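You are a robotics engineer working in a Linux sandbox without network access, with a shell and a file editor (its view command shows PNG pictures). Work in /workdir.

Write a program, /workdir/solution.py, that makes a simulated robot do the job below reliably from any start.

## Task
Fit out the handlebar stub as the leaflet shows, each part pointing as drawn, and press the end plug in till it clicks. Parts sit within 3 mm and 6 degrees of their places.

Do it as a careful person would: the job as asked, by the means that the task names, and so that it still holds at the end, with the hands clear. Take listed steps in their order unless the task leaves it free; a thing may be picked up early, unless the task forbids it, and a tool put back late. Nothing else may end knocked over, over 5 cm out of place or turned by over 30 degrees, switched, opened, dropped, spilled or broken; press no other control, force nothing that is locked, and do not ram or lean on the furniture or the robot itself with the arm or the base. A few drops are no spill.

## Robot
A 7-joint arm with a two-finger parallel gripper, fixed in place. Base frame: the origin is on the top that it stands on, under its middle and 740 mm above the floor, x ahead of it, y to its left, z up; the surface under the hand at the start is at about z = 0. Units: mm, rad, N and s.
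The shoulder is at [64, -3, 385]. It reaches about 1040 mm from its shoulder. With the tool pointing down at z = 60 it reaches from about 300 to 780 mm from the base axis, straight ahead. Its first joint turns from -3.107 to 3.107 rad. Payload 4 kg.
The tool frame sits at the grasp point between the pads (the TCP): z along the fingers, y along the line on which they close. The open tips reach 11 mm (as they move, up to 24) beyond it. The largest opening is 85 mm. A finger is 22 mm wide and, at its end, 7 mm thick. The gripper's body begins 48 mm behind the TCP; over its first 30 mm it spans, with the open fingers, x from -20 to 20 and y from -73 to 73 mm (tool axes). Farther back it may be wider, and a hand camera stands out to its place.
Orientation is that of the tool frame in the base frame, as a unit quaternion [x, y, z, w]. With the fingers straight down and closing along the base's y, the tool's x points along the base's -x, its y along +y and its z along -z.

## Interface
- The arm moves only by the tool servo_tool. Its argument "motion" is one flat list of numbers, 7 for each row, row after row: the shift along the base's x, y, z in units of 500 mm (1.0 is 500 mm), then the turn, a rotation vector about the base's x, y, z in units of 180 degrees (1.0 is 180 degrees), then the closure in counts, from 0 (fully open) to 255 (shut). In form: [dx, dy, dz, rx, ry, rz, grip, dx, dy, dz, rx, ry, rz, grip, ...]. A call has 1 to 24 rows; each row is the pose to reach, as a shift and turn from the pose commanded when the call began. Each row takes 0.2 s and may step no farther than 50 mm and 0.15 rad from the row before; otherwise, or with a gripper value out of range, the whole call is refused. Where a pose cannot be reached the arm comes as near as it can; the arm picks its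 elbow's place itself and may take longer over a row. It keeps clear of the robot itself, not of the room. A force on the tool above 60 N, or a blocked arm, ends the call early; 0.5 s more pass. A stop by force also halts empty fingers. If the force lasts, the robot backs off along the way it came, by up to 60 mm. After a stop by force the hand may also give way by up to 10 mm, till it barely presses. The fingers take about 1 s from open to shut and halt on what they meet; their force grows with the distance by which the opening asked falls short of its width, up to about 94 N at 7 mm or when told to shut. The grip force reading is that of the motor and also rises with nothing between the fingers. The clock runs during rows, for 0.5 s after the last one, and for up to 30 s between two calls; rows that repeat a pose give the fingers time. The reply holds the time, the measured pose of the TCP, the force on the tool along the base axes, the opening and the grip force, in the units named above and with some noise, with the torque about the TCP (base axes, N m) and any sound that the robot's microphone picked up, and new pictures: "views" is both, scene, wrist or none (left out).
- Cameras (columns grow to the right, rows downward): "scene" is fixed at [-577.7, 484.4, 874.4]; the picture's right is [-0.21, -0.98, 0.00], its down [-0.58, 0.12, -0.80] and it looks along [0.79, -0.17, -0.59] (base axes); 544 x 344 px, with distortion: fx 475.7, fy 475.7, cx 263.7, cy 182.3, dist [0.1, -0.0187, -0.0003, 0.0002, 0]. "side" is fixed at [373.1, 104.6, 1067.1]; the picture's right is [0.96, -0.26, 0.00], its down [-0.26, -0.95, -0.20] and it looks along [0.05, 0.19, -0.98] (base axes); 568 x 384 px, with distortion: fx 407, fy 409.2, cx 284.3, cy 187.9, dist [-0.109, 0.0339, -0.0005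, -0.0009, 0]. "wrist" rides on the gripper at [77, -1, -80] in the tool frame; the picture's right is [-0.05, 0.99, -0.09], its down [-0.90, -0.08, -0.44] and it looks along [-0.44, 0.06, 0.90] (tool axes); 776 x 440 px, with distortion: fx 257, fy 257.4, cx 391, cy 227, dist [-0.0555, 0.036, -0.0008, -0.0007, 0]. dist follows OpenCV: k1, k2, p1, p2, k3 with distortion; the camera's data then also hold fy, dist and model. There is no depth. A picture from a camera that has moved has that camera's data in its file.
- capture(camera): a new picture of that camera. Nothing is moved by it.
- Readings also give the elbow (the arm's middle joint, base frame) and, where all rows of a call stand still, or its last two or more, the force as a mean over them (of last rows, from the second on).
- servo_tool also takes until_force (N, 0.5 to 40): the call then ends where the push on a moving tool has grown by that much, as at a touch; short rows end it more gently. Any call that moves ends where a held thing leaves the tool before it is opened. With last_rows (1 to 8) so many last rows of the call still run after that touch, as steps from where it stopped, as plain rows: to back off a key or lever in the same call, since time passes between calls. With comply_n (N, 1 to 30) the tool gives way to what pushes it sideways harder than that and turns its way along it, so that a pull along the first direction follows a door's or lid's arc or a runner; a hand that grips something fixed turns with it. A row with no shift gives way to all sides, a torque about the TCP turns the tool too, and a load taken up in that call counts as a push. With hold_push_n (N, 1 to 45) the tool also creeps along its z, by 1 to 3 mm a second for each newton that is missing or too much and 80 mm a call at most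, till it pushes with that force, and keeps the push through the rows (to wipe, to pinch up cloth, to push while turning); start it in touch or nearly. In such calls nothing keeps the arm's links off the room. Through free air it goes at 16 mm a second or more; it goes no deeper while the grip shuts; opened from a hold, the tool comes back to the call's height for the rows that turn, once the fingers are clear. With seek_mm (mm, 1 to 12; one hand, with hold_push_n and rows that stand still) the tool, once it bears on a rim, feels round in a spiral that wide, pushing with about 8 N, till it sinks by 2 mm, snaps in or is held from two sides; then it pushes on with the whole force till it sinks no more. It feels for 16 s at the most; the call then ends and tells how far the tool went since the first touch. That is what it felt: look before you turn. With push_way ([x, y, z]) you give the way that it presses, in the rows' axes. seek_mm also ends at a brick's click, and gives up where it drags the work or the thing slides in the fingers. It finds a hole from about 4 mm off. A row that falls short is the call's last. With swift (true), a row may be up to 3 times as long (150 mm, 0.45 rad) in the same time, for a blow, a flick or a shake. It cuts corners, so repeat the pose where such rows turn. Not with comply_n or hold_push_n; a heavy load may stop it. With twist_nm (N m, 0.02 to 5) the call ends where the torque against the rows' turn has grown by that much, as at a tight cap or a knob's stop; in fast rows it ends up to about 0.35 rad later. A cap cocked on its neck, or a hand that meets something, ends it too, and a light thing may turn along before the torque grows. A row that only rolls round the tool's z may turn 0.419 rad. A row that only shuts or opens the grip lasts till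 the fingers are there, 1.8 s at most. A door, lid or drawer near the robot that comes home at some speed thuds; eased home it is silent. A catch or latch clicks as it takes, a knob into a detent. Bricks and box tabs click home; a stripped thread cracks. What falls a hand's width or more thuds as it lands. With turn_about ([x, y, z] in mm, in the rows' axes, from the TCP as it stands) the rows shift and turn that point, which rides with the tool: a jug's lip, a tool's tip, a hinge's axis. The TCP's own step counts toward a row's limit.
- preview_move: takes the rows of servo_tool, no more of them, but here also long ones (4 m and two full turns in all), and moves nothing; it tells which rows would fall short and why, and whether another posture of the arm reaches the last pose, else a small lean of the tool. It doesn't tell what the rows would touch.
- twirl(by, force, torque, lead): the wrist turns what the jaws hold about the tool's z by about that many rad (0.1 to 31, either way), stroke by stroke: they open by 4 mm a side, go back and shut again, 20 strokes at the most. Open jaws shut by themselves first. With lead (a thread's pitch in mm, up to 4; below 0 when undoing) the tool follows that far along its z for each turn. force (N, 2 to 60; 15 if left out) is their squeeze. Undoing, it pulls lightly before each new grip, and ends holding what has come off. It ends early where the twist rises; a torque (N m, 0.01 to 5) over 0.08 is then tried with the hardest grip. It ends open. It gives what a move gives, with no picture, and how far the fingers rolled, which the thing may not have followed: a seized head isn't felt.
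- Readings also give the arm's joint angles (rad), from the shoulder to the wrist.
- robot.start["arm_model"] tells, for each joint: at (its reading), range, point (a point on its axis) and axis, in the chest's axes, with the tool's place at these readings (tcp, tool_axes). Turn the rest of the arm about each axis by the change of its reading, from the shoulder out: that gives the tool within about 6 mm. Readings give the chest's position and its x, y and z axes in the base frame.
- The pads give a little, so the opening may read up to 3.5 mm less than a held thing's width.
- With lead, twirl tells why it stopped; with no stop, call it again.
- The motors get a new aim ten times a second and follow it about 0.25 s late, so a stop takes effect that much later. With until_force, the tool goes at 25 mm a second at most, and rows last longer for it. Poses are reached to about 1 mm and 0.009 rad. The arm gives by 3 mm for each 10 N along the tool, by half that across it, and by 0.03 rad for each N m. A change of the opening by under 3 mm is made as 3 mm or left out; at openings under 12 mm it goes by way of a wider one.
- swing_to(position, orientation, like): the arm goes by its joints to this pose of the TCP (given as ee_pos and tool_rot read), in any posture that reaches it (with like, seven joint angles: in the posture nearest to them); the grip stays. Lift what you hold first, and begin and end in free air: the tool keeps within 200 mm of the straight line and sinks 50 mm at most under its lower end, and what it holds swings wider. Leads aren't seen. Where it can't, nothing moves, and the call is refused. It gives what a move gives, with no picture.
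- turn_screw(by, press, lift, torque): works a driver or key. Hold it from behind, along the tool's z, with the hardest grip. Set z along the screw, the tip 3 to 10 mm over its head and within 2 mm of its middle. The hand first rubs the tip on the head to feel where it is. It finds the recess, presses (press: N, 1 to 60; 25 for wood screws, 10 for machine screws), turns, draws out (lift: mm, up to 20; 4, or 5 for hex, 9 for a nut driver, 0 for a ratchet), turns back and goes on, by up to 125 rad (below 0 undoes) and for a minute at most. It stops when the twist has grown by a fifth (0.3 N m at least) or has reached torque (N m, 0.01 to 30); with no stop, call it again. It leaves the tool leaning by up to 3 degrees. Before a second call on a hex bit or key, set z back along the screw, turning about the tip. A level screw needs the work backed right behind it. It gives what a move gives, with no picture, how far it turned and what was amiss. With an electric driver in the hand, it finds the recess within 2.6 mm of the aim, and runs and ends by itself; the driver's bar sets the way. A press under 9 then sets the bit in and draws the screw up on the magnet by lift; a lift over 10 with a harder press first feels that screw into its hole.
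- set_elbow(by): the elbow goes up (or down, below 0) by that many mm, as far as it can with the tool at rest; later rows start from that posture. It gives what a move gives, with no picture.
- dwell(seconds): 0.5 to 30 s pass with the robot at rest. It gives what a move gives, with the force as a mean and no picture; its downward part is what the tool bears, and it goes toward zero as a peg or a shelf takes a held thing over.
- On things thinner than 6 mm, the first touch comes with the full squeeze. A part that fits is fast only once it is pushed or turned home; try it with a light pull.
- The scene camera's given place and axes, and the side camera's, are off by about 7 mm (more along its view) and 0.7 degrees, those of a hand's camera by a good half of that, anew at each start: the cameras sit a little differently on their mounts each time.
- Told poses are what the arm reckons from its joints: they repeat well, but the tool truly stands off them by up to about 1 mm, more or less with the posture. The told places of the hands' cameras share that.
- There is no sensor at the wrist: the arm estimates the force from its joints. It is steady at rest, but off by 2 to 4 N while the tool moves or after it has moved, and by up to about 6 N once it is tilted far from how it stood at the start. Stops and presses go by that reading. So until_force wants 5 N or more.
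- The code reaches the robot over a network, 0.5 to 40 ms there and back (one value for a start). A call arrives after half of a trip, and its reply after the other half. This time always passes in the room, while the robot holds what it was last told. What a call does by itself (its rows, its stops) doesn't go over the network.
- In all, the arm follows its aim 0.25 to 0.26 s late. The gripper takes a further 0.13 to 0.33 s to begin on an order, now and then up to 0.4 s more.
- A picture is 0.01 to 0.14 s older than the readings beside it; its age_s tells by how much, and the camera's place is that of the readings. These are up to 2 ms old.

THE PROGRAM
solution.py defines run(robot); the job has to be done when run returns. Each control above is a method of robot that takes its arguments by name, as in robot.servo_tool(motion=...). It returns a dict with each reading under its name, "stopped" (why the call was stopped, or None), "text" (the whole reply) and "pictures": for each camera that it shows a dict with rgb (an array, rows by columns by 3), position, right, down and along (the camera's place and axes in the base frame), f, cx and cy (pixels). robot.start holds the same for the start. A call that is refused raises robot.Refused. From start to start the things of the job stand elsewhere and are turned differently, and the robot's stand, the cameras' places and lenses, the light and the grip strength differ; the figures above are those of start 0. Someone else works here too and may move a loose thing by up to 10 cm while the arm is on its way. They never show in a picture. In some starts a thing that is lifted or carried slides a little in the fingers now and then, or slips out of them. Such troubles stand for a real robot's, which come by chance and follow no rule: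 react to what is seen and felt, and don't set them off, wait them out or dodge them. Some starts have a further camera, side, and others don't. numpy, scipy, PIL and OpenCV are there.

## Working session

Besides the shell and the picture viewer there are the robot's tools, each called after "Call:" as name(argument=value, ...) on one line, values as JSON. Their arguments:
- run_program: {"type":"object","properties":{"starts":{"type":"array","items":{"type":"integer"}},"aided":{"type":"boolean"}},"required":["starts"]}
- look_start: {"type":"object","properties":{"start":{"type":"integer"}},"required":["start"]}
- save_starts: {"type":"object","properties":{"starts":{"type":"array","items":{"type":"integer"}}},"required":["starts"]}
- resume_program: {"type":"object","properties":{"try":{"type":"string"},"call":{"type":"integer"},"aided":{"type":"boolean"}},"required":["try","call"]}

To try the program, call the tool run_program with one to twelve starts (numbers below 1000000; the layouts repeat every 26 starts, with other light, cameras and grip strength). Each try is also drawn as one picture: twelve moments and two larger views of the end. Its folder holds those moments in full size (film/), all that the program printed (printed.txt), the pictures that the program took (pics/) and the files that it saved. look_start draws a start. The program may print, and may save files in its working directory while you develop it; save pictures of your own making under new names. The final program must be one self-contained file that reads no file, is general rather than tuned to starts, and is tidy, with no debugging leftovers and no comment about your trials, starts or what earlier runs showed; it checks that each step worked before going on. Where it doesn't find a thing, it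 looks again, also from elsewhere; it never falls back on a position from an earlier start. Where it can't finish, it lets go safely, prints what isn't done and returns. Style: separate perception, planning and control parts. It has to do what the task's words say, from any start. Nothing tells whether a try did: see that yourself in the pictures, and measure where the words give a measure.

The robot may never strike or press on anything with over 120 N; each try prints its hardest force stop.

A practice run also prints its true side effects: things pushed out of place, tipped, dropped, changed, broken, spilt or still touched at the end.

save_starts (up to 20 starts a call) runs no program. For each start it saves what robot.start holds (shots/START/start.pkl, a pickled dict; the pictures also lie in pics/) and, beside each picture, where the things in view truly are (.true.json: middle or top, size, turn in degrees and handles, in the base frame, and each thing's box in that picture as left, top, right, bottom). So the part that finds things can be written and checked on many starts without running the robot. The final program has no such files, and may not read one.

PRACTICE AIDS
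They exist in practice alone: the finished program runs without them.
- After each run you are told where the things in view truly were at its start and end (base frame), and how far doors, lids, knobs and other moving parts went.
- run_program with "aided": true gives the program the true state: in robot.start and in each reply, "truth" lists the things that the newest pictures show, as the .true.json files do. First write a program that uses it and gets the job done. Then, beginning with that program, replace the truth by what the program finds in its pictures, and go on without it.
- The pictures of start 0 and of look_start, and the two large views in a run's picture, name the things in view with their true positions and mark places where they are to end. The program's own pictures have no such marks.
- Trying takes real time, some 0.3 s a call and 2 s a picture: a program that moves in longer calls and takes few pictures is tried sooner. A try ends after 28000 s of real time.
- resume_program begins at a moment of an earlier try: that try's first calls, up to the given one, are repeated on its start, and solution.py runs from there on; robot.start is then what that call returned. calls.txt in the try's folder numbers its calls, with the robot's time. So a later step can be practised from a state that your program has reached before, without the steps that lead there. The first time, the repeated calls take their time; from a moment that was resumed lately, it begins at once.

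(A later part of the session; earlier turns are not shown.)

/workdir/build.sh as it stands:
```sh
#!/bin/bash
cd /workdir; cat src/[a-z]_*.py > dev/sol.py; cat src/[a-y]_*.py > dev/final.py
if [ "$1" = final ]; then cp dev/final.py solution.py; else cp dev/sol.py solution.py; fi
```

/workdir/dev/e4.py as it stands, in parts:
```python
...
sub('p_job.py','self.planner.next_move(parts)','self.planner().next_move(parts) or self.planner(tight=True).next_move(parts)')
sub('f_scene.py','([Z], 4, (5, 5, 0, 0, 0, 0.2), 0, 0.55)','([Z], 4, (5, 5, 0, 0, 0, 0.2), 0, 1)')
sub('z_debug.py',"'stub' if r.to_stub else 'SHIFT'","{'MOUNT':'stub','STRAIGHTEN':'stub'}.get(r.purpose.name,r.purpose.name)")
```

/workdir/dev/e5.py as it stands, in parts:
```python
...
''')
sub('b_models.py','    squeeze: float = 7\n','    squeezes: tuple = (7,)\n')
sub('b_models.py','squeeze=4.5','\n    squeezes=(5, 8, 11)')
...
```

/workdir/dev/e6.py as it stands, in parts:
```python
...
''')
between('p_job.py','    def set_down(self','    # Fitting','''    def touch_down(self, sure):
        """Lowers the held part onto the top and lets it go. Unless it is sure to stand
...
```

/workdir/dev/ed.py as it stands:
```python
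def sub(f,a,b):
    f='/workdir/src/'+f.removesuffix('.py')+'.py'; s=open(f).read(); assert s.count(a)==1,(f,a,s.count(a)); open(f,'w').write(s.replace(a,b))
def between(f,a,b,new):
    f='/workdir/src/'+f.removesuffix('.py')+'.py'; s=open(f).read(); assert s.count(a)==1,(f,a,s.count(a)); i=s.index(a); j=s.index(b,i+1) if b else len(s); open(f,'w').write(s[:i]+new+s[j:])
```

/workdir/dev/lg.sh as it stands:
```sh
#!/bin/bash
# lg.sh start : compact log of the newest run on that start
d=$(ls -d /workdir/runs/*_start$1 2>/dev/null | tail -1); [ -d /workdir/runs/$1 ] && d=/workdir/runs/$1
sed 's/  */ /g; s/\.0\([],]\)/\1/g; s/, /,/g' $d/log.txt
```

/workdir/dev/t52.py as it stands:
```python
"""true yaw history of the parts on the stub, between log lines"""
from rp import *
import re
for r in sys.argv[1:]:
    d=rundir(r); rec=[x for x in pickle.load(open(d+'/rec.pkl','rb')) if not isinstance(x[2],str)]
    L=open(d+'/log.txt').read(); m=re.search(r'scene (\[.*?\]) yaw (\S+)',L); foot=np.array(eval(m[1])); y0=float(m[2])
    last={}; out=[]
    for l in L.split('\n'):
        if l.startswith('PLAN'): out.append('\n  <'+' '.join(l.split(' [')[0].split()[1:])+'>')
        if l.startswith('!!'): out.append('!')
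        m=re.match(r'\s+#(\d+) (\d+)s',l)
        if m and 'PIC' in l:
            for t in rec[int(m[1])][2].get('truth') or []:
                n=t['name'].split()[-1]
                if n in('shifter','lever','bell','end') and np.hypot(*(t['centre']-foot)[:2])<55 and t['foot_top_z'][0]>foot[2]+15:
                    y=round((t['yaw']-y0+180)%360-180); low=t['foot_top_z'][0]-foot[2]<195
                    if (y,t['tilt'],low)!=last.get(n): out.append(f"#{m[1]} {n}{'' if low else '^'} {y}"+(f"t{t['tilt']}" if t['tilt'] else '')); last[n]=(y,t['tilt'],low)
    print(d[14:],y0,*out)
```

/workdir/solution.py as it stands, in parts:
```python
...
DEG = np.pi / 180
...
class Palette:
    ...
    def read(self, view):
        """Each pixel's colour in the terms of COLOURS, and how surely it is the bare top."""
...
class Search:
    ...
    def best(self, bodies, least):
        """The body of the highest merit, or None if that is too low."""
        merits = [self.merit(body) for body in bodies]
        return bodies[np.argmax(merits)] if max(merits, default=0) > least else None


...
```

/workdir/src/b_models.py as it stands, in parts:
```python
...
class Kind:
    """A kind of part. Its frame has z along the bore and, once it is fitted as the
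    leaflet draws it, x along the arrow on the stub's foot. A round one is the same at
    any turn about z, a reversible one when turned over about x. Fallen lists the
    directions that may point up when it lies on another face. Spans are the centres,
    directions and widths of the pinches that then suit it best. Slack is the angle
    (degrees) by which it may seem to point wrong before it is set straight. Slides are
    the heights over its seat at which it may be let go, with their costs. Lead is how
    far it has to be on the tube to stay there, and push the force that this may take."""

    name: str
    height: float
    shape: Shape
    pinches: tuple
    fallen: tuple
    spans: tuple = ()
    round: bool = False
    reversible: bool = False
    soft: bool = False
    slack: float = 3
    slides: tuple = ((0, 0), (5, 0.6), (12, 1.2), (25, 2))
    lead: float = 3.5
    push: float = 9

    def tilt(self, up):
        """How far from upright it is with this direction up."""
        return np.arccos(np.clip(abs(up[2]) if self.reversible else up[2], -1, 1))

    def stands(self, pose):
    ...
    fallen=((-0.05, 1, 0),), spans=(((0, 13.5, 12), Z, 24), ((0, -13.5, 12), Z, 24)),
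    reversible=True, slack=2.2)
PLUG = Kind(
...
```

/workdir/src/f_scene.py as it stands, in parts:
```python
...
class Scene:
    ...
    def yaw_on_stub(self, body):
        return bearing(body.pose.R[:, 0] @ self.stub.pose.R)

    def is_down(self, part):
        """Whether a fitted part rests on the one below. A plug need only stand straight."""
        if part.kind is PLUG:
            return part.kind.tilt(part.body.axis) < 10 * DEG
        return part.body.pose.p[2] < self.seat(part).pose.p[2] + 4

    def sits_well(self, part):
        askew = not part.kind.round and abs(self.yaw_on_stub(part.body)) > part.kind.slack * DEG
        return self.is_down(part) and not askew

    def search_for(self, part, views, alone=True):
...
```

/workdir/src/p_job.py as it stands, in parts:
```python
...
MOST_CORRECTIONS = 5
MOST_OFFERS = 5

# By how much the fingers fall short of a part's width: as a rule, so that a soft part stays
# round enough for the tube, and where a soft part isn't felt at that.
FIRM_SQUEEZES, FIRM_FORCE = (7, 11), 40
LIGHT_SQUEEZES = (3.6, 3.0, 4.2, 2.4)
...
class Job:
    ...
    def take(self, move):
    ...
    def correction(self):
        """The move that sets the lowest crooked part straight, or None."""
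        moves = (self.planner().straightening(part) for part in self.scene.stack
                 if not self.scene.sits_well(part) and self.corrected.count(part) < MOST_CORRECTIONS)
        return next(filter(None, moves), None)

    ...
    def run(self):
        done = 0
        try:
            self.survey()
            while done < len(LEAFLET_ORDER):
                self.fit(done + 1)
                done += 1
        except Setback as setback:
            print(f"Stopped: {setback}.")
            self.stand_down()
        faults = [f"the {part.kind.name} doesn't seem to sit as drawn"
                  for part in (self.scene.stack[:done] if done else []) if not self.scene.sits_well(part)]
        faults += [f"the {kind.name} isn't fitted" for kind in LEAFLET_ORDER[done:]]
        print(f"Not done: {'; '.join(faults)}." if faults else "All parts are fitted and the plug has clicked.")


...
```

View /workdir/runs/058_start28/film.png

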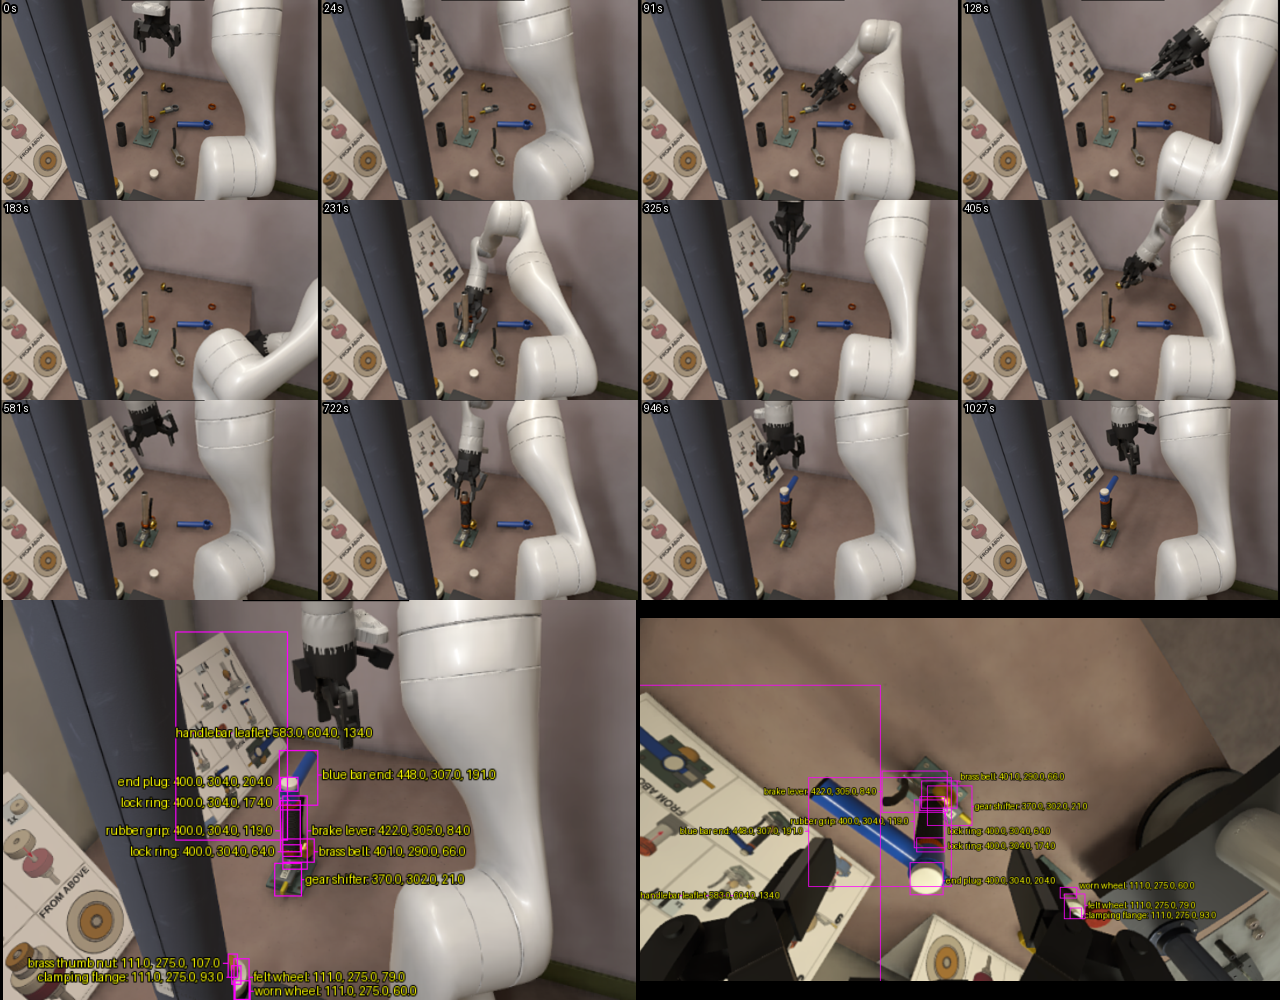

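```bash
cd /workdir/dev && python t52.py 32 28 34 35 2>&1 | cut -c1-260 | tail -70
```

```text
058_start32 -6.3 
  <gear shifter stub> #45 shifter^ 0 #57 shifter 0t3 
  <brake lever stub> #84 lever^ 0 #97 shifter 0 #97 lever 0t2 
  <bell stub> #122 bell^ 0 #135 bell 0t3 
  <lock ring stub> #173 bell 0t2 
  <rubber grip stub> #212 lever 2 #212 bell 1 
  <bell stub> #241 bell -1 
  <lock ring stub> 
  <bar end stub> #306 end^ 0t1 #311 end^ 0 #318 end 0t1 
  <end plug stub> !
058_start28 4.1 
  <gear shifter stub> #43 shifter^ 0 #45 shifter^ 3t3 ! 
  <gear shifter stub> ! 
  <gear shifter stub> #78 shifter^ 0 #93 shifter 0t3 
  <brake lever stub> #121 lever^ 0 #134 shifter -1 #134 lever 0t2 
  <bell stub> #160 bell^ 0 #174 lever -1t2 #174 bell 0t3 
  <lock ring stub> #212 bell 0t2 
  <rubber grip stub> #258 lever -1 #258 bell 0 
  <lock ring stub> 
  <bar end stub> #320 end^ 0t1 #332 end 0t1 
  <end plug stub> ! 
  <end plug stub> !
058_start34 -0.9 
  <rubber grip DRAG> 
  <gear shifter DRAG> 
  <gear shifter stub> #89 shifter^ 1 #104 shifter 1t2 
  <brake lever DRAG> 
  <brake lever stub> ! 
  <brake lever stub> #151 lever^ 0 #163 shifter 1 #163 lever 0t2 
  <bell stub> #188 bell^ 0 #201 lever -2t2 #201 bell -1t3 
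  <lock ring stub> #239 bell -1t2 
  <rubber grip stub> #290 lever -3 #290 bell -1 
  <lock ring stub> ! 
  <lock ring stub> 
  <bar end stub> #381 end^ 0t1 #392 end 1t1 
  <end plug stub> 
  <NONE 13.3s> !
058_start35 -0.7 
  <rubber grip DRAG> 
  <gear shifter stub> #62 shifter^ 0 #64 shifter 0 #74 shifter 1t3 
  <brake lever stub> #100 lever^ 0 #102 lever 0 #112 shifter 0 #112 lever 0t2 
  <bell stub> #138 bell^ 4t2 #140 bell 4t2 #151 bell 6t2 
  <bell stub> #171 shifter 1 #171 bell 7t2 #180 bell -1t2 
  <lock ring stub> #219 bell 0t2 
  <rubber grip stub> ! 
  <rubber grip stub> ! 
  <rubber grip stub> 
  <lock ring stub> 
  <bar end stub> #379 end^ 0t1 #381 end 0t1 #392 lever 0 #392 bell -1 #392 end 1t1 
  <end plug stub> !
```

```bash
cd /workdir && dev/lg.sh 35 | awk '/doesn.t stay/{f=1} f{print; n++} n>75{exit}' | cut -c1-190
```

```text
!! Step 5,rubber grip: it doesn't stay round when it is taken by its wall.
 #242 606s servo 18r [-0.3,0.5,259.6] -> [352.2,346.1,358.4] F [0,-1,-2] w 14.8 0.2 
PLAN rubber grip stub [((0,0,82),0,0,0) open 47 n2 c0.00 at [366,351,-8] tilt 0] [((0,0,82),0,0,0) open 38 n2 c0.20 at [492,183,60] tilt 0] 0.1s
 #243 609s swing -> [323,383.5,407.3] F [0,-2,-2] w 14.8 0.1 
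 #244 612s swing -> [307.3,388,414.6] F [0,-1,-1] w 14.8 0.0 
 #245 617s swing -> [321.5,371.5,382.1] F [-0,-1,1] w 14.8 0.1 
 #246 620s swing -> [365.8,351.3,338.4] F [-1,-1,-0] w 14.8 0.0 
 #247 622s servo 3r [0,0,0] -> [365.8,351.3,338.4] F [-1,-1,-0] w 45.9 0.1 
 #248 623s servo 4r [0,0,-59.3] -> [366.5,351.1,278.7] F [-0,-0,0] w 45.9 0.0 
 #249 624s servo 1r [0,0,0] -> [366.4,351.2,279.1] F [-0,-0,0] w 45.9 0.0 PIC 
 follow top rubber grip d [-3.6,-2,-0] rot [-0,0,0] sup 0.34>0.83 | err [0.6,0.3,-0] yaw 0.0 tilt 0/0
 #250 626s servo 5r [-3.6,-2,-100] -> [362.8,349.3,178.9] F [1,-0,3] w 45.9 0.1 
 #251 626s servo 1r [0,0,0] -> [362.7,349.3,179.1] F [1,-0,3] w 45.9 0.0 PIC 
 follow top rubber grip d [-0.2,-0.1,-0] rot [0,0,0] sup 0.81>0.82 | err [0.4,0.2,-0.1] yaw 0.0 tilt 0/0
 #252 630s servo 16r [-0.2,-0.1,-60] 10 -> [362.4,349.6,118.9] F [0,0,2] w 45.9 0.0 
 #253 631s servo 1r [0,0,0] -> [362.4,349.5,119] F [0,-0,1] w 45.9 0.0 PIC 
 follow top rubber grip d [-0,0.2,-0.1] rot [0,0,0] sup 0.79>0.84 | err [0.4,0.4,-0.2] yaw 0.0 tilt 0/0
 #254 634s servo 11r [-0,0.2,-40.1] 10 -> [362.3,349.1,78.8] F [-0,-1,2] w 45.9 0.1 
 #255 635s servo 1r [0,0,0] -> [362.3,349.1,79] F [-0,-1,2] w 45.9 0.1 PIC 
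 follow top rubber grip d [0,0,-0] rot [-0,0,0] sup 0.82>0.82 | err [0.4,0.4,-0.2] yaw 0.0 tilt 0/0
 #256 637s servo 3r [0,0,0] -> [362.4,349.2,79.3] F [0,-0,2] w 25.5 3.5 
 route (46,[338,338,338,338,338,291,291,291,291,291,291]) 0.0s
 #257 641s servo 24r [5.8,-7.4,259.5] -> [363,349.6,338.6] F [0,0,-2] w 24.8 0.0 thud stopped in row 19: the held thing left the tool; the commanded pose is now the measured one 
!! Step 5,rubber grip: it slipped out of the fingers.
 #258 643s servo 3r [0,0,0] -> [363,349.6,338.5] F [0,0,-1] w 20.0 0.2 
 #259 644s servo 3r [0,0,0] -> [363,349.6,338.5] F [0,0,-1] w 15.9 0.1 
 #260 646s servo 3r [0,0,0] -> [363,349.6,338.5] F [0,0,-1] w 10.7 0.0 
 forget rubber grip
 #261 648s servo 3r [0,0,0] -> [363,349.6,338.5] F [0,0,-1] w 45.9 0.1 
 #262 648s servo 1r [0,0,-0.7] -> [363,349.6,338.5] F [0,0,-1] w 45.9 0.1 
 #263 650s servo 3r [0,0,0] -> [362.7,349.3,337.3] F [0,0,-0] w 84.7 0.1 
 #264 652s swing -> [412.6,192.7,301.5] F [-1,2,0] w 84.7 0.0 
 #265 652s servo 1r [0,0,0] -> [412.5,192.8,301.4] F [-1,2,0] w 84.7 0.1 PIC 
 #266 655s swing -> [456.2,211.8,304.8] F [-0,-0,-0] w 84.7 0.1 
 #267 658s swing -> [498.5,229.5,304.9] F [-0,-0,-1] w 84.7 0.2 
 #268 661s swing -> [540.1,246.5,302.1] F [-1,-2,1] w 84.7 0.1 
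 #269 661s servo 1r [0,0,0] -> [539.9,246.6,302.2] F [-1,-2,1] w 84.7 0.0 PIC 
 #270 665s swing -> [534.8,176,304.7] F [-0,1,1] w 84.7 0.0 
 #271 668s swing -> [522.7,108.9,301.4] F [1,2,1] w 84.7 0.1 
 #272 669s servo 1r [0,0,0] -> [522.7,109,301.6] F [1,2,1] w 84.7 0.0 PIC 
 follow stub gear shifter d [-0.1,0,0] rot [-0,-0,-0.3] sup 0.51>0.51 off -0.0 0.5 merit 0.61 | err [-0.2,0.1,-0.7] yaw -0.2 tilt 0/0
 follow stub brake lever d [-0.1,-0,-0] rot [0.1,0,0.4] sup 0.57>0.57 off -0.1 -0.4 merit 0.64 | err [-0.4,0,-2.3] yaw -0.1 tilt 2/2
 follow stub bell d [0,-0.1,0] rot [0,0,-0.6] sup 0.55>0.56 off 0.1 0.1 merit 0.59 | err [-0.4,-0.2,-1.4] yaw 0.4 tilt 0/2
 follow stub lock ring d [-0,0,-0] rot [0,-0,-0] sup 0.56>0.56 off -0.0 -0.0 merit 0.64 | err [-0.2,0.1,-2] yaw 0.0 tilt 0/2
 #273 673s servo 3r [0,0,0] -> [522.7,109,301.5] F [1,2,1] w 84.7 0.1 
 #274 676s swing -> [432.6,354.6,322] F [1,-0,-0] w 84.7 0.1 
 #275 676s servo 1r [0,0,0] -> [432.6,354.4,321.7] F [1,-0,-0] w 84.7 0.0 PIC 
 #276 679s swing -> [401.5,316.6,323.5] F [1,1,-1] w 84.7 0.1 
 #277 682s swing -> [368.4,279.4,321.7] F [0,1,-0] w 84.7 0.1 
 #278 683s servo 1r [0,0,0] -> [368.4,279.6,321.5] F [0,1,-0] w 84.7 0.0 PIC 
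 locate rubber grip [362.2,349.2,-8.5] yaw -163.5 up [-0,0,1] 0.8 0.3s | err [0.2,0.2,-0.3] yaw 0.0 tilt 0/0
PLAN rubber grip stub [((0,0,82),0,0,0) open 47 n2 c0.00 at [362,349,-8] tilt 0] [((0,0,82),0,0,0) open 38 n2 c0.20 at [492,183,60] tilt 0] 0.1s
 #279 687s swing -> [368.6,293.2,329.6] F [-0,-0,0] w 84.7 0.1 
 #280 691s swing -> [367,306.9,334.6] F [0,-0,-0] w 84.7 0.2 
 #281 694s swing -> [366.3,320.7,336.3] F [-0,-1,0] w 84.7 0.0 
 #282 698s swing -> [363.8,335,336.7] F [0,-1,-0] w 84.7 0.1 
 #283 701s swing -> [362.1,348.9,338.3] F [0,-1,-0] w 84.7 0.0 
 #284 703s servo 3r [0,0,0] -> [362.1,348.9,338.3] F [0,-1,-0] w 45.9 0.1 
 #285 704s servo 4r [0,0,-59.6] -> [361.6,349.1,277.9] F [-1,-0,2] w 45.9 0.2 
 #286 705s servo 1r [0,0,0] -> [361.6,349.4,278.6] F [-1,-0,2] w 45.9 0.1 PIC 
 follow top rubber grip d [0.3,-0.5,-0] rot [-0,0,-0] sup 0.77>0.83 | err [0.5,-0.2,-0.3] yaw 0.0 tilt 0/0
 #287 707s servo 5r [0.3,-0.5,-100] -> [362.5,348.6,178.7] F [-1,-0,1] w 45.9 0.0 
 #288 707s servo 1r [0,0,0] -> [362.6,348.5,178.5] F [-1,0,1] w 45.9 0.1 PIC 
 follow top rubber grip d [0.1,0.2,-0] rot [-0,0,-0] sup 0.80>0.82 | err [0.6,-0.1,-0.3] yaw 0.0 tilt 0/0
 #289 711s servo 16r [0.1,0.2,-60] 10 -> [362.5,349.1,118.1] F [0,0,0] w 45.9 0.0 
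 #290 712s servo 1r [0,0,0] -> [362.5,349,118.2] F [0,0,0] w 45.9 0.0 PIC 
 follow top rubber grip d [-0.1,-0.1,-0.1] rot [-0,0,-0] sup 0.83>0.85 | err [0.5,-0.2,-0.5] yaw 0.0 tilt 0/0
 #291 715s servo 11r [-0.1,-0.1,-40.1] 10 -> [362.5,348.3,78.8] F [-1,-1,0] w 45.9 0.1 
 #292 716s servo 1r [0,0,0] -> [362.7,348.5,78.7] F [-1,-1,0] w 45.9 0.1 PIC 
 follow top rubber grip d [0,0.1,-0.1] rot [0,0,-0] sup 0.79>0.82 | err [0.5,-0.1,-0.5] yaw 0.0 tilt 0/0
 #293 718s servo 3r [0,0,0] -> [362.7,348.5,78.9] F [-1,-0,1] w 25.5 4.0 
 route (46,[338,338,338,338,291,291,291,291,291,291,291]) 0.0s
 #294 723s servo 24r [5.8,-7.3,259.7] -> [367.9,341.8,337.8] F [-1,2,1] w 25.5 3.2 
 #295 729s servo 24r [34.5,-44.2,0] -> [402.6,296.8,338.1] F [-0,1,-1] w 25.5 3.3 
 #296 734s servo 24r [30.2,-38.7,-47.4] -> [433,258.6,290.5] F [-1,1,-1] w 25.5 3.6 
 #297 739s servo 24r [34.5,-44.2,0] -> [467.1,214.5,290.8] F [-1,0,0] w 25.5 3.3 
```

```bash
cd /workdir && python - <<'E'
import sys; sys.path.insert(0,'/workdir/dev')
from ed import *
sub('f_scene.py','''    def sits_well(self, part):
        askew = not part.kind.round and abs(self.yaw_on_stub(part.body)) > part.kind.slack * DEG
        return self.is_down(part) and not askew
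''','''    def sits_well(self, part, share):
        """Whether a fitted part is down and points right within a share of its tolerance."""
        return self.is_down(part) and (
            part.kind.round or abs(self.yaw_on_stub(part.body)) < share * part.kind.tolerance * DEG)
''')
sub('b_models.py','''    directions and widths of the pinches that then suit it best. Slack is the angle
    (degrees) by which it may seem to point wrong before it is set straight. Slides are
    the heights over its seat at which it may be let go, with their costs. Lead is how
    far it has to be on the tube to stay there, and push the force that this may take."""''',
'''    directions and widths of the pinches that then suit it best. The tolerance is the
    angle (degrees) by which it may point wrong, its middle within 3 mm. Slides are
    the heights over its seat at which it may be let go, with their costs. Lead is how
    far it has to be on the tube to stay there, and push the force that this may take."""''')
sub('b_models.py','    slack: float = 3\n','    tolerance: float = 6\n')
sub('b_models.py','reversible=True, slack=2.2)','reversible=True, tolerance=3.7)')
sub('p_job.py','''                 if not self.scene.sits_well(part) and self.corrected.count(part) < MOST_CORRECTIONS)''',
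'''                 if not self.scene.sits_well(part, SAFE_SHARE) and self.corrected.count(part) < MOST_CORRECTIONS)''')
sub('p_job.py','''                  for part in (self.scene.stack[:done] if done else []) if not self.scene.sits_well(part)]''',
'''                  for part in (self.scene.stack[:done] if done else []) if not self.scene.sits_well(part, 0.9)]''')
sub('p_job.py','''MOST_OFFERS = 5
''','''MOST_OFFERS = 5

# A fitted part is set straight once it seems to be off by more than this share of its tolerance.
SAFE_SHARE = 0.53
''')
E
./build.sh && grep -n "slack" solution.py; python -c "import ast;ast.parse(open('solution.py').read())"
```

```text
(no output)
```

Call:
run_program(starts=[36,37,38,39], aided=true)

```text
start 36: the program ran to its end; ended at 1426 s after 584 calls; force stops 0; side effects: none; picture: runs/059_start36/film.png
truly, at the start (base frame, mm): gear shifter middle [393.0, 158.0, 3.0], turned 2.0 degrees; brake lever middle [206.0, 405.0, 48.0], turned 97.0 degrees; brass bell middle [670.0, 459.0, 15.0], turned -60.0 degrees; lock ring middle [376.0, 457.0, 1.0], turned -9.0 degrees; rubber grip middle [318.0, 259.0, 44.0], turned -92.0 degrees; lock ring middle [491.0, 414.0, 1.0], turned -39.0 degrees; blue bar end middle [704.0, 301.0, 7.0], turned -62.0 degrees; end plug middle [331.0, 184.0, 7.0], turned 73.0 degrees
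truly, at the end (base frame, mm): gear shifter middle [376.0, 300.0, 25.0], turned 4.0 degrees; brake lever middle [425.0, 304.0, 85.0], turned 4.0 degrees; brass bell middle [405.0, 289.0, 68.0], turned 4.0 degrees; lock ring middle [404.0, 302.0, 171.0], turned 85.0 degrees; rubber grip middle [404.0, 302.0, 118.0], turned 80.0 degrees; lock ring middle [404.0, 302.0, 65.0], turned -73.0 degrees; blue bar end middle [450.0, 306.0, 188.0], turned 5.0 degrees; end plug middle [404.0, 302.0, 200.0], turned 61.0 degrees; brass thumb nut middle [116.0, 271.0, 101.0], turned 4.0 degrees; clamping flange middle [116.0, 271.0, 89.0], turned 4.0 degrees; felt wheel middle [116.0, 271.0, 76.0], turned 4.0 degrees; worn wheel middle [116.0, 271.0, 59.0], turned 4.0 degrees; handlebar leaflet middle [496.0, 610.0, 127.0], turned 3.0 degrees; arbor shaft middle [116.0, 271.0, 56.0], turned 4.0 degrees

start 37: the program ran to its end; ended at 1199 s after 495 calls; force stops 0; side effects: none; picture: runs/059_start37/film.png
truly, at the start (base frame, mm): gear shifter middle [536.0, -404.0, -2.0], turned -155.0 degrees; brake lever middle [453.0, -377.0, 42.0], turned -108.0 degrees; brass bell middle [295.0, -349.0, 10.0], turned -104.0 degrees; lock ring middle [500.0, -277.0, -4.0], turned 73.0 degrees; rubber grip middle [573.0, -249.0, 37.0], turned -144.0 degrees; lock ring middle [457.0, -85.0, -4.0], turned -51.0 degrees; blue bar end middle [220.0, -165.0, 2.0], turned -54.0 degrees; end plug middle [346.0, -246.0, 2.0], turned -97.0 degrees
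truly, at the end (base frame, mm): gear shifter middle [372.0, -175.0, 19.0], turned -52.0 degrees; brake lever middle [401.0, -212.0, 76.0], turned -51.0 degrees; brass bell middle [379.0, -204.0, 60.0], turned -52.0 degrees; lock ring middle [389.0, -197.0, 159.0], turned 175.0 degrees; rubber grip middle [389.0, -197.0, 108.0], turned 173.0 degrees; lock ring middle [389.0, -197.0, 58.0], turned -132.0 degrees; blue bar end middle [416.0, -231.0, 175.0], turned -51.0 degrees; end plug middle [389.0, -197.0, 186.0], turned 31.0 degrees; brass thumb nut middle [202.0, 25.0, 107.0], turned -52.0 degrees; clamping flange middle [202.0, 25.0, 93.0], turned -52.0 degrees; felt wheel middle [202.0, 25.0, 79.0], turned -52.0 degrees; worn wheel middle [202.0, 25.0, 60.0], turned -52.0 degrees; arbor shaft middle [202.0, 25.0, 57.0], turned -52.0 degrees; handlebar leaflet middle [701.0, -117.0, 115.0], turned -52.0 degrees

start 38: the program ran to its end; ended at 1998 s after 799 calls; force stops 0; side effects: none; picture: runs/059_start38/film.png
truly, at the start (base frame, mm): gear shifter middle [615.0, 605.0, 1.0], turned 19.0 degrees; brake lever middle [449.0, 388.0, 50.0], turned -21.0 degrees; brass bell middle [572.0, 503.0, 15.0], turned -42.0 degrees; lock ring middle [506.0, 677.0, -1.0], turned -19.0 degrees; rubber grip middle [260.0, 515.0, 45.0], turned 11.0 degrees; lock ring middle [360.0, 597.0, -1.0], turned -178.0 degrees; blue bar end middle [288.0, 331.0, 6.0], turned -41.0 degrees; end plug middle [563.0, 371.0, 6.0], turned 165.0 degrees; brass thumb nut middle [204.0, 289.0, 113.0], turned 43.0 degrees; clamping flange middle [204.0, 289.0, 99.0], turned 43.0 degrees; felt wheel middle [204.0, 289.0, 85.0], turned 43.0 degrees;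 worn wheel middle [204.0, 289.0, 65.0], turned 43.0 degrees; arbor shaft middle [204.0, 289.0, 62.0], turned 43.0 degrees
truly, at the end (base frame, mm): gear shifter middle [388.0, 472.0, 25.0], turned 43.0 degrees; brake lever middle [427.0, 508.0, 89.0], turned 43.0 degrees; brass bell middle [420.0, 482.0, 71.0], turned 42.0 degrees; lock ring middle [410.0, 493.0, 69.0], turned 158.0 degrees; rubber grip middle [410.0, 493.0, 126.0], turned -78.0 degrees; lock ring middle [410.0, 493.0, 182.0], turned -62.0 degrees; blue bar end middle [446.0, 526.0, 200.0], turned 43.0 degrees; end plug middle [410.0, 493.0, 212.0], turned 129.0 degrees; brass thumb nut middle [204.0, 289.0, 113.0], turned 43.0 degrees; clamping flange middle [204.0, 289.0, 99.0], turned 43.0 degrees; felt wheel middle [204.0, 289.0, 85.0], turned 43.0 degrees; worn wheel middle [204.0, 289.0, 65.0], turned 43.0 degrees; arbor shaft middle [204.0, 289.0, 62.0], turned 43.0 degrees

start 39: the program ran to its end; ended at 919 s after 385 calls; force stops 0; side effects: none; picture: runs/059_start39/film.png
truly, at the start (base frame, mm): gear shifter middle [132.0, 612.0, 4.0], turned 49.0 degrees; brake lever middle [229.0, 676.0, 49.0], turned -97.0 degrees; brass bell middle [394.0, 768.0, 16.0], turned -150.0 degrees; lock ring middle [295.0, 631.0, 2.0], turned -68.0 degrees; rubber grip middle [32.0, 465.0, 45.0], turned 85.0 degrees; lock ring middle [469.0, 638.0, 2.0], turned -146.0 degrees; blue bar end middle [262.0, 419.0, 8.0], turned -42.0 degrees; end plug middle [219.0, 385.0, 8.0], turned 141.0 degrees; brass thumb nut middle [1.0, 348.0, 105.0], turned 44.0 degrees; clamping flange middle [1.0, 348.0, 92.0], turned 44.0 degrees; felt wheel middle [1.0, 348.0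, 79.0], turned 44.0 degrees; worn wheel middle [1.0, 348.0, 61.0], turned 44.0 degrees; arbor shaft middle [1.0, 348.0, 58.0], turned 44.0 degrees; arbor leaflet middle [-307.0, 492.0, 129.0], turned 44.0 degrees; scrap tray middle [-172.0, 349.0, 10.0], turned 18.0 degrees
truly, at the end (base frame, mm): gear shifter middle [182.0, 538.0, 26.0], turned 44.0 degrees; brake lever middle [217.0, 572.0, 86.0], turned 45.0 degrees; brass bell middle [211.0, 549.0, 69.0], turned 44.0 degrees; lock ring middle [202.0, 558.0, 173.0], turned -8.0 degrees; rubber grip middle [202.0, 558.0, 120.0], turned 37.0 degrees; lock ring middle [202.0, 558.0, 66.0], turned -102.0 degrees; blue bar end middle [235.0, 590.0, 189.0], turned 44.0 degrees; end plug middle [202.0, 558.0, 201.0], turned 140.0 degrees; brass thumb nut middle [1.0, 348.0, 105.0], turned 44.0 degrees; clamping flange middle [1.0, 348.0, 92.0], turned 44.0 degrees; felt wheel middle [1.0, 348.0, 79.0], turned 44.0 degrees; worn wheel middle [1.0, 348.0, 61.0], turned 44.0 degrees; handlebar leaflet middle [79.0, 869.0, 129.0], turned 44.0 degrees
```

```bash
cd /workdir && python dev/sm.py 059_; ./build.sh final; python -m pyflakes solution.py 2>&1 | head; awk 'length>118' solution.py | wc -l
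```

```text
059_start36 shifter:45, lever:0, !slipped out, lever:0, bell:30, !slipped out, bell>tip, bell:30, ring:45, grip:tip, !slipped out, grip:0, ring:5, end:0, thud, !slipped out, end:0, plug:0, snap, !All parts are, MB 522 cpu 135 | shifter 0.1/-0.2(0.4)/0.55 lever 0.1/-0.5/0.48 bell 0.0/-1.1(-0.6)/0.52 ring 0.2/0.0/0.69 grip 0.0/-0.0/0.63 end 1.0/0.3(-0.2)/0.65 plug 2.1/-0.0/0.79
059_start37 shifter:15, lever:-10, !slipped out, lever>tip, lever:-10, plug DRAG 5, bell:45, STRAIGHTEN, bell:30, ring:45, grip:tip, !doesn't stay, grip:0, ring:0, end:15, plug:0, snap, !All parts are, MB 493 cpu 120 | shifter 0.1/0.2(0.4)/0.53 lever 0.0/0.4(-0.4)/0.51 bell 0.0/0.1(0.3)/0.57 ring 0.0/0.0/0.71 grip 0.0/-0.0/0.66 end 0.4/0.9(0.1)/0.59 plug 0.8/-0.0/0.73
059_start38 shifter:25, lever:0, !slipped out, lever>tip, lever:0, !slipped out, lever>tip, lever:0, bell:30, ring:45, thud, !slipped out, ring:45, grip:tip, REF, ring:0, thud, !slipped out, ring:0, !slipped out, ring:0, end DRAG 15, end:0, plug:0, !slipped out, plug>tip, !slipped out, plug>tip, thud, !slipped out, plug>tip, plug:0, snap, !All parts are, MB 585 cpu 176 | shifter 0.2/0.2/0.49 lever 0.1/-0.5(-0.7)/0.47 bell 0.1/-1.3(-0.5)/0.65 ring 0.1/-0.0/0.70 grip 0.0/-0.0/0.68 end 1.1/0.4(0.2)/0.69 plug 0.3/-0.0/0.71
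059_start39 shifter:25, lever:0, bell DRAG 30, bell:45, ring:45, grip:tip, ring:5, end:-10, plug:0, snap, !All parts are, MB 496 cpu 93 | shifter 0.1/0.3(0.5)/0.54 lever 0.1/0.7/0.51 bell 0.1/-0.6(-0.3)/0.53 ring 0.1/-0.0/0.70 grip 0.0/-0.0/0.64 end 0.9/-0.2(0.1)/0.65 plug 1.4/-0.0/0.79
python3.13: No module named pyflakes
1
```

```bash
cd /workdir && ./build.sh && echo ok
```

```text
ok
```

Call:
run_program(starts=[40,41,42,43], aided=true)

```text
start 40: the program ran to its end; ended at 991 s after 410 calls; force stops 0; side effects: none; picture: runs/060_start40/film.png
truly, at the start (base frame, mm): gear shifter middle [711.0, 252.0, -2.0], turned -36.0 degrees; brake lever middle [326.0, 179.0, 41.0], turned 43.0 degrees; brass bell middle [502.0, 109.0, 10.0], turned 97.0 degrees; lock ring middle [444.0, 334.0, -3.0], turned -94.0 degrees; rubber grip middle [518.0, 180.0, 36.0], turned 146.0 degrees; lock ring middle [493.0, 341.0, -3.0], turned 126.0 degrees; blue bar end middle [556.0, -13.0, 3.0], turned 12.0 degrees; end plug middle [619.0, 287.0, 3.0], turned 110.0 degrees
truly, at the end (base frame, mm): gear shifter middle [429.0, 219.0, 19.0], turned 2.0 degrees; brake lever middle [475.0, 221.0, 75.0], turned 1.0 degrees; brass bell middle [456.0, 208.0, 59.0], turned 1.0 degrees; lock ring middle [456.0, 220.0, 57.0], turned 19.0 degrees; rubber grip middle [456.0, 220.0, 106.0], turned 46.0 degrees; lock ring middle [456.0, 220.0, 155.0], turned 162.0 degrees; blue bar end middle [498.0, 222.0, 171.0], turned 3.0 degrees; end plug middle [456.0, 220.0, 182.0], turned -52.0 degrees; brass thumb nut middle [166.0, 198.0, 100.0], turned 2.0 degrees; clamping flange middle [166.0, 198.0, 87.0], turned 2.0 degrees; felt wheel middle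 [166.0, 198.0, 74.0], turned 2.0 degrees; worn wheel middle [166.0, 198.0, 56.0], turned 2.0 degrees; arbor shaft middle [166.0, 198.0, 53.0], turned 2.0 degrees; handlebar leaflet middle [535.0, 524.0, 134.0], turned 1.0 degrees

start 41: the program ran to its end; ended at 1397 s after 575 calls; force stops 0; side effects: none; picture: runs/060_start41/film.png
truly, at the start (base frame, mm): gear shifter middle [740.0, -262.0, 0.0], turned -13.0 degrees; brake lever middle [498.0, 96.0, 44.0], turned -103.0 degrees; brass bell middle [558.0, -203.0, 12.0], turned 30.0 degrees; lock ring middle [464.0, -229.0, -2.0], turned -38.0 degrees; rubber grip middle [392.0, 112.0, 39.0], turned -58.0 degrees; lock ring middle [376.0, -281.0, -2.0], turned 78.0 degrees; blue bar end middle [411.0, -53.0, 4.0], turned 36.0 degrees; end plug middle [614.0, -112.0, 4.0], turned -92.0 degrees
truly, at the end (base frame, mm): gear shifter middle [461.0, -108.0, 21.0], turned -47.0 degrees; brake lever middle [494.0, -142.0, 79.0], turned -45.0 degrees; brass bell middle [470.0, -137.0, 63.0], turned -47.0 degrees; lock ring middle [479.0, -128.0, 60.0], turned -180.0 degrees; rubber grip middle [480.0, -128.0, 112.0], turned 84.0 degrees; lock ring middle [480.0, -128.0, 163.0], turned 155.0 degrees; blue bar end middle [510.0, -161.0, 180.0], turned -47.0 degrees; end plug middle [480.0, -128.0, 191.0], turned -63.0 degrees; brass thumb nut middle [273.0, 76.0, 106.0], turned -47.0 degrees; clamping flange middle [273.0, 76.0, 93.0], turned -47.0 degrees; felt wheel middle [273.0, 76.0, 79.0], turned -47.0 degrees; worn wheel middle [273.0, 76.0, 61.0], turned -47.0 degrees; handlebar leaflet middle [793.0, -11.0, 123.0], turned -47.0 degrees

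start 42: the program ran to its end; ended at 1107 s after 449 calls; force stops 0; side effects: none; picture: runs/060_start42/film.png
truly, at the start (base frame, mm): gear shifter middle [202.0, 675.0, 2.0], turned 105.0 degrees; brake lever middle [114.0, 467.0, 46.0], turned -5.0 degrees; brass bell middle [367.0, 790.0, 15.0], turned -101.0 degrees; lock ring middle [-18.0, 538.0, 0.0], turned 122.0 degrees; rubber grip middle [86.0, 373.0, 42.0], turned -104.0 degrees; lock ring middle [361.0, 469.0, 0.0], turned 102.0 degrees; blue bar end middle [283.0, 382.0, 7.0], turned 50.0 degrees; end plug middle [303.0, 526.0, 7.0], turned -171.0 degrees; brass thumb nut middle [-19.0, 319.0, 98.0], turned 43.0 degrees; clamping flange middle [-19.0, 319.0, 86.0], turned 43.0 degrees; felt wheel middle [-19.0, 319.0, 73.0], turned 43.0 degrees; worn wheel middle [-19.0, 319.0, 57.0], turned 43.0 degrees; arbor shaft middle [-19.0, 319.0, 54.0], turned 43.0 degrees
truly, at the end (base frame, mm): gear shifter middle [166.0, 505.0, 24.0], turned 43.0 degrees; brake lever middle [201.0, 537.0, 81.0], turned 43.0 degrees; brass bell middle [195.0, 515.0, 65.0], turned 41.0 degrees; lock ring middle [186.0, 524.0, 62.0], turned 90.0 degrees; rubber grip middle [186.0, 524.0, 113.0], turned -148.0 degrees; lock ring middle [187.0, 524.0, 164.0], turned -123.0 degrees; blue bar end middle [219.0, 554.0, 180.0], turned 43.0 degrees; end plug middle [187.0, 524.0, 191.0], turned -37.0 degrees; brass thumb nut middle [-19.0, 319.0, 98.0], turned 43.0 degrees; clamping flange middle [-19.0, 319.0, 86.0], turned 43.0 degrees; felt wheel middle [-19.0, 319.0, 73.0], turned 43.0 degrees; worn wheel middle [-19.0, 319.0, 57.0], turned 43.0 degrees; arbor shaft middle [-19.0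, 319.0, 54.0], turned 43.0 degrees; handlebar leaflet middle [84.0, 842.0, 128.0], turned 43.0 degrees

start 43: the program ran to its end; ended at 980 s after 405 calls; force stops 0; side effects: none; picture: runs/060_start43/film.png
truly, at the start (base frame, mm): gear shifter middle [781.0, 123.0, 0.0], turned -54.0 degrees; brake lever middle [500.0, 192.0, 42.0], turned -33.0 degrees; brass bell middle [544.0, 108.0, 12.0], turned -87.0 degrees; lock ring middle [468.0, 357.0, -2.0], turned 19.0 degrees; rubber grip middle [388.0, 355.0, 37.0], turned -163.0 degrees; lock ring middle [597.0, 304.0, -2.0], turned 158.0 degrees; blue bar end middle [629.0, 221.0, 4.0], turned 50.0 degrees; end plug middle [431.0, 250.0, 4.0], turned -5.0 degrees; brass thumb nut middle [229.0, 258.0, 110.0], turned -2.0 degrees; clamping flange middle [229.0, 258.0, 96.0], turned -2.0 degrees; felt wheel middle [229.0, 258.0, 82.0], turned -2.0 degrees; worn wheel middle [229.0, 258.0, 63.0], turned -2.0 degrees; arbor shaft middle [229.0, 258.0, 60.0], turned -2.0 degrees; arbor leaflet middle [121.0, 581.0, 137.0], turned -2.0 degrees; scrap tray middle [57.0, 379.0, 7.0], turned 3.0 degrees; new wheel middle [50.0, 265.0, 3.0], turned -15.0 degrees
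truly, at the end (base frame, mm): gear shifter middle [493.0, 258.0, 20.0], turned -2.0 degrees; brake lever middle [539.0, 255.0, 75.0], turned -2.0 degrees; brass bell middle [518.0, 245.0, 60.0], turned -4.0 degrees; lock ring middle [519.0, 257.0, 57.0], turned -73.0 degrees; rubber grip middle [519.0, 256.0, 106.0], turned 12.0 degrees; lock ring middle [519.0, 256.0, 154.0], turned 140.0 degrees; blue bar end middle [561.0, 255.0, 170.0], turned -2.0 degrees; end plug middle [519.0, 257.0, 180.0], turned 68.0 degrees; brass thumb nut middle [229.0, 258.0, 110.0], turned -2.0 degrees; clamping flange middle [229.0, 258.0, 96.0], turned -2.0 degrees; felt wheel middle [229.0, 258.0, 82.0], turned -2.0 degrees; worn wheel middle [229.0, 258.0, 63.0], turned -2.0 degrees; arbor shaft middle [229.0, 258.0, 60.0], turned -2.0 degrees; handlebar leaflet middle [689.0, 536.0, 137.0], turned -4.0 degrees
```

```bash
cd /workdir && python dev/sm.py 060_
```

```text
060_start40 shifter:25, lever:0, bell DRAG 0, bell:30, ring:40, grip:tip, !doesn't stay, grip:0, ring:0, end:0, plug:0, snap, !All parts are, MB 500 cpu 113 | shifter -0.0/-0.1(0.3)/0.57 lever 0.0/-1.1(0.2)/0.62 bell 0.0/-1.6(-0.3)/0.63 ring 0.1/-0.0/0.76 grip 0.0/0.0/0.75 end 0.6/0.3(-0.3)/0.65 plug 0.1/0.0/0.77
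060_start41 shifter:25, thud, !slipped out, shifter:25, lever:-10, bell:30, ring:45, grip:tip, STRAIGHTEN, bell:30, ring:0, !slipped out, ring:0, end:0, !slipped out, end>tip, end:0, !things aren't where, end:0, plug:0, snap, !All parts are, MB 570 cpu 121 | shifter 0.2/-0.3(-0.1)/0.51 lever 0.2/1.1(-0.7)/0.50 bell 0.2/-0.9(-0.7)/0.60 ring 0.6/0.0/0.63 grip 0.1/0.0/0.72 end 1.1/-0.2/0.68 plug 0.1/-0.0/0.41
060_start42 lever DRAG 5, shifter DRAG 0, shifter:25, lever:-10, bell DRAG tip, bell DRAG tip, bell:30, ring:45, grip:tip, ring:0, end:0, plug:5, seek, snap, !All parts are, MB 496 cpu 135 | shifter 0.1/-0.1(-0.3)/0.51 lever 0.0/-0.4(-0.5)/0.52 bell 0.0/-2.3(-0.5)/0.63 ring 0.1/0.0/0.70 grip 0.0/0.0/0.71 end 0.6/0.2(0.1)/0.69 plug 0.6/0.0/0.69
060_start43 plug DRAG 0, shifter:25, !slid in, seek, lever:-10, bell:30, ring:40, grip:tip, !doesn't stay, grip:0, ring:5, end:0, plug:0, snap, !All parts are, MB 496 cpu 94 | shifter 0.1/0.7(0.3)/0.50 lever 0.1/-0.3(-0.7)/0.52 bell 0.1/-1.1(0.5)/0.59 ring 0.1/-0.0/0.69 grip 0.0/0.0/0.67 end 0.5/0.2(-0.2)/0.67 plug 1.1/-0.0/0.75
```

Call:
run_program(starts=[44,45,46,47], aided=true)

```text
start 44: the program ran to its end; ended at 1102 s after 459 calls; force stops 0; side effects: none; picture: runs/061_start44/film.png
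truly, at the start (base frame, mm): gear shifter middle [429.0, 142.0, -3.0], turned 25.0 degrees; brake lever middle [662.0, 149.0, 42.0], turned 164.0 degrees; brass bell middle [537.0, 269.0, 10.0], turned 21.0 degrees; lock ring middle [704.0, 386.0, -4.0], turned 11.0 degrees; rubber grip middle [342.0, 249.0, 37.0], turned 107.0 degrees; lock ring middle [338.0, 328.0, -4.0], turned -78.0 degrees; blue bar end middle [800.0, 218.0, 2.0], turned -53.0 degrees; end plug middle [296.0, 67.0, 2.0], turned 56.0 degrees; brass thumb nut middle [169.0, 229.0, 103.0], turned 2.0 degrees; clamping flange middle [169.0, 229.0, 89.0], turned 2.0 degrees; felt wheel middle [169.0, 229.0, 76.0], turned 2.0 degrees; worn wheel middle [169.0, 229.0, 57.0], turned 2.0 degrees; arbor shaft middle [169.0, 229.0, 54.0], turned 2.0 degrees
truly, at the end (base frame, mm): gear shifter middle [431.0, 247.0, 19.0], turned 2.0 degrees; brake lever middle [479.0, 248.0, 77.0], turned 1.0 degrees; brass bell middle [460.0, 235.0, 60.0], turned 4.0 degrees; lock ring middle [459.0, 248.0, 58.0], turned 12.0 degrees; rubber grip middle [459.0, 248.0, 109.0], turned 37.0 degrees; lock ring middle [459.0, 248.0, 160.0], turned -122.0 degrees; blue bar end middle [503.0, 249.0, 176.0], turned 2.0 degrees; end plug middle [459.0, 248.0, 188.0], turned 57.0 degrees; brass thumb nut middle [169.0, 229.0, 103.0], turned 2.0 degrees; clamping flange middle [169.0, 229.0, 89.0], turned 2.0 degrees; felt wheel middle [169.0, 229.0, 76.0], turned 2.0 degrees; worn wheel middle [169.0, 229.0, 57.0], turned 2.0 degrees; handlebar leaflet middle [612.0, 550.0, 115.0], turned 6.0 degrees

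start 45: the program ran to its end; ended at 1039 s after 429 calls; force stops 1, the hardest at 74 N; side effects: none; picture: runs/061_start45/film.png
truly, at the start (base frame, mm): gear shifter middle [438.0, 400.0, 2.0], turned 114.0 degrees; brake lever middle [481.0, 175.0, 50.0], turned 28.0 degrees; brass bell middle [684.0, 324.0, 16.0], turned 137.0 degrees; lock ring middle [555.0, 349.0, 0.0], turned 23.0 degrees; rubber grip middle [593.0, 193.0, 45.0], turned 165.0 degrees; lock ring middle [521.0, 108.0, 0.0], turned -130.0 degrees; blue bar end middle [327.0, 268.0, 7.0], turned -134.0 degrees; end plug middle [660.0, 201.0, 7.0], turned -128.0 degrees; brass thumb nut middle [196.0, 236.0, 106.0], turned 3.0 degrees; clamping flange middle [196.0, 236.0, 93.0], turned 3.0 degrees; felt wheel middle [196.0, 236.0, 79.0], turned 3.0 degrees; worn wheel middle [196.0, 236.0, 61.0], turned 3.0 degrees; arbor shaft middle [196.0, 236.0, 58.0], turned 3.0 degrees
truly, at the end (base frame, mm): gear shifter middle [455.0, 261.0, 26.0], turned 2.0 degrees; brake lever middle [507.0, 264.0, 89.0], turned 6.0 degrees; brass bell middle [485.0, 248.0, 71.0], turned 2.0 degrees; lock ring middle [485.0, 262.0, 181.0], turned 72.0 degrees; rubber grip middle [485.0, 262.0, 124.0], turned 100.0 degrees; lock ring middle [485.0, 262.0, 68.0], turned 105.0 degrees; blue bar end middle [533.0, 264.0, 198.0], turned 3.0 degrees; end plug middle [485.0, 262.0, 211.0], turned -98.0 degrees; brass thumb nut middle [196.0, 236.0, 106.0], turned 3.0 degrees; clamping flange middle [196.0, 236.0, 93.0], turned 3.0 degrees; felt wheel middle [196.0, 236.0, 79.0], turned 3.0 degrees; worn wheel middle [196.0, 236.0, 61.0], turned 3.0 degrees; handlebar leaflet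 middle [564.0, 570.0, 121.0], turned 2.0 degrees

start 46: the program ran to its end; ended at 1002 s after 402 calls; force stops 0; side effects: none; picture: runs/061_start46/film.png
truly, at the start (base frame, mm): gear shifter middle [707.0, -315.0, 2.0], turned 131.0 degrees; brake lever middle [510.0, -220.0, 47.0], turned 150.0 degrees; brass bell middle [523.0, -342.0, 15.0], turned 146.0 degrees; lock ring middle [403.0, -83.0, 0.0], turned -43.0 degrees; rubber grip middle [532.0, 33.0, 42.0], turned 149.0 degrees; lock ring middle [404.0, 58.0, 0.0], turned 151.0 degrees; blue bar end middle [633.0, -163.0, 7.0], turned 136.0 degrees; end plug middle [354.0, -197.0, 7.0], turned -107.0 degrees
truly, at the end (base frame, mm): gear shifter middle [466.0, -80.0, 24.0], turned -42.0 degrees; brake lever middle [502.0, -112.0, 82.0], turned -42.0 degrees; brass bell middle [478.0, -108.0, 66.0], turned -42.0 degrees; lock ring middle [487.0, -99.0, 167.0], turned 80.0 degrees; rubber grip middle [487.0, -99.0, 115.0], turned 52.0 degrees; lock ring middle [487.0, -99.0, 63.0], turned -26.0 degrees; blue bar end middle [520.0, -128.0, 183.0], turned -41.0 degrees; end plug middle [487.0, -99.0, 195.0], turned -148.0 degrees; brass thumb nut middle [264.0, 87.0, 102.0], turned -42.0 degrees; clamping flange middle [264.0, 87.0, 90.0], turned -42.0 degrees; felt wheel middle [264.0, 87.0, 77.0], turned -42.0 degrees; worn wheel middle [264.0, 87.0, 59.0], turned -42.0 degrees; arbor shaft middle [264.0, 87.0, 56.0], turned -42.0 degrees; handlebar leaflet middle [779.0, 42.0, 124.0], turned -43.0 degrees

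start 47: the program ran to its end; ended at 1535 s after 599 calls; force stops 0; side effects: none; picture: runs/061_start47/film.png
truly, at the start (base frame, mm): gear shifter middle [512.0, 561.0, 4.0], turned -67.0 degrees; brake lever middle [318.0, 493.0, 53.0], turned 145.0 degrees; brass bell middle [333.0, 592.0, 17.0], turned -93.0 degrees; lock ring middle [556.0, 446.0, 2.0], turned -74.0 degrees; rubber grip middle [359.0, 351.0, 48.0], turned -112.0 degrees; lock ring middle [498.0, 647.0, 2.0], turned -27.0 degrees; blue bar end middle [215.0, 434.0, 9.0], turned 117.0 degrees; end plug middle [477.0, 414.0, 9.0], turned -24.0 degrees; brass thumb nut middle [196.0, 330.0, 105.0], turned 42.0 degrees; clamping flange middle [196.0, 330.0, 93.0], turned 42.0 degrees
truly, at the end (base frame, mm): gear shifter middle [382.0, 511.0, 28.0], turned 42.0 degrees; brake lever middle [421.0, 547.0, 92.0], turned 42.0 degrees; brass bell middle [414.0, 521.0, 74.0], turned 40.0 degrees; lock ring middle [404.0, 531.0, 71.0], turned 63.0 degrees; rubber grip middle [405.0, 532.0, 127.0], turned -76.0 degrees; lock ring middle [405.0, 532.0, 184.0], turned -74.0 degrees; blue bar end middle [441.0, 565.0, 202.0], turned 42.0 degrees; end plug middle [405.0, 532.0, 214.0], turned -26.0 degrees; brass thumb nut middle [196.0, 330.0, 105.0], turned 42.0 degrees; clamping flange middle [196.0, 330.0, 93.0], turned 42.0 degrees; felt wheel middle [196.0, 330.0, 79.0], turned 42.0 degrees; worn wheel middle [196.0, 330.0, 61.0], turned 42.0 degrees; arbor shaft middle [196.0, 330.0, 59.0], turned 42.0 degrees; handlebar leaflet middle [329.0, 807.0, 120.0], turned 44.0 degrees
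```

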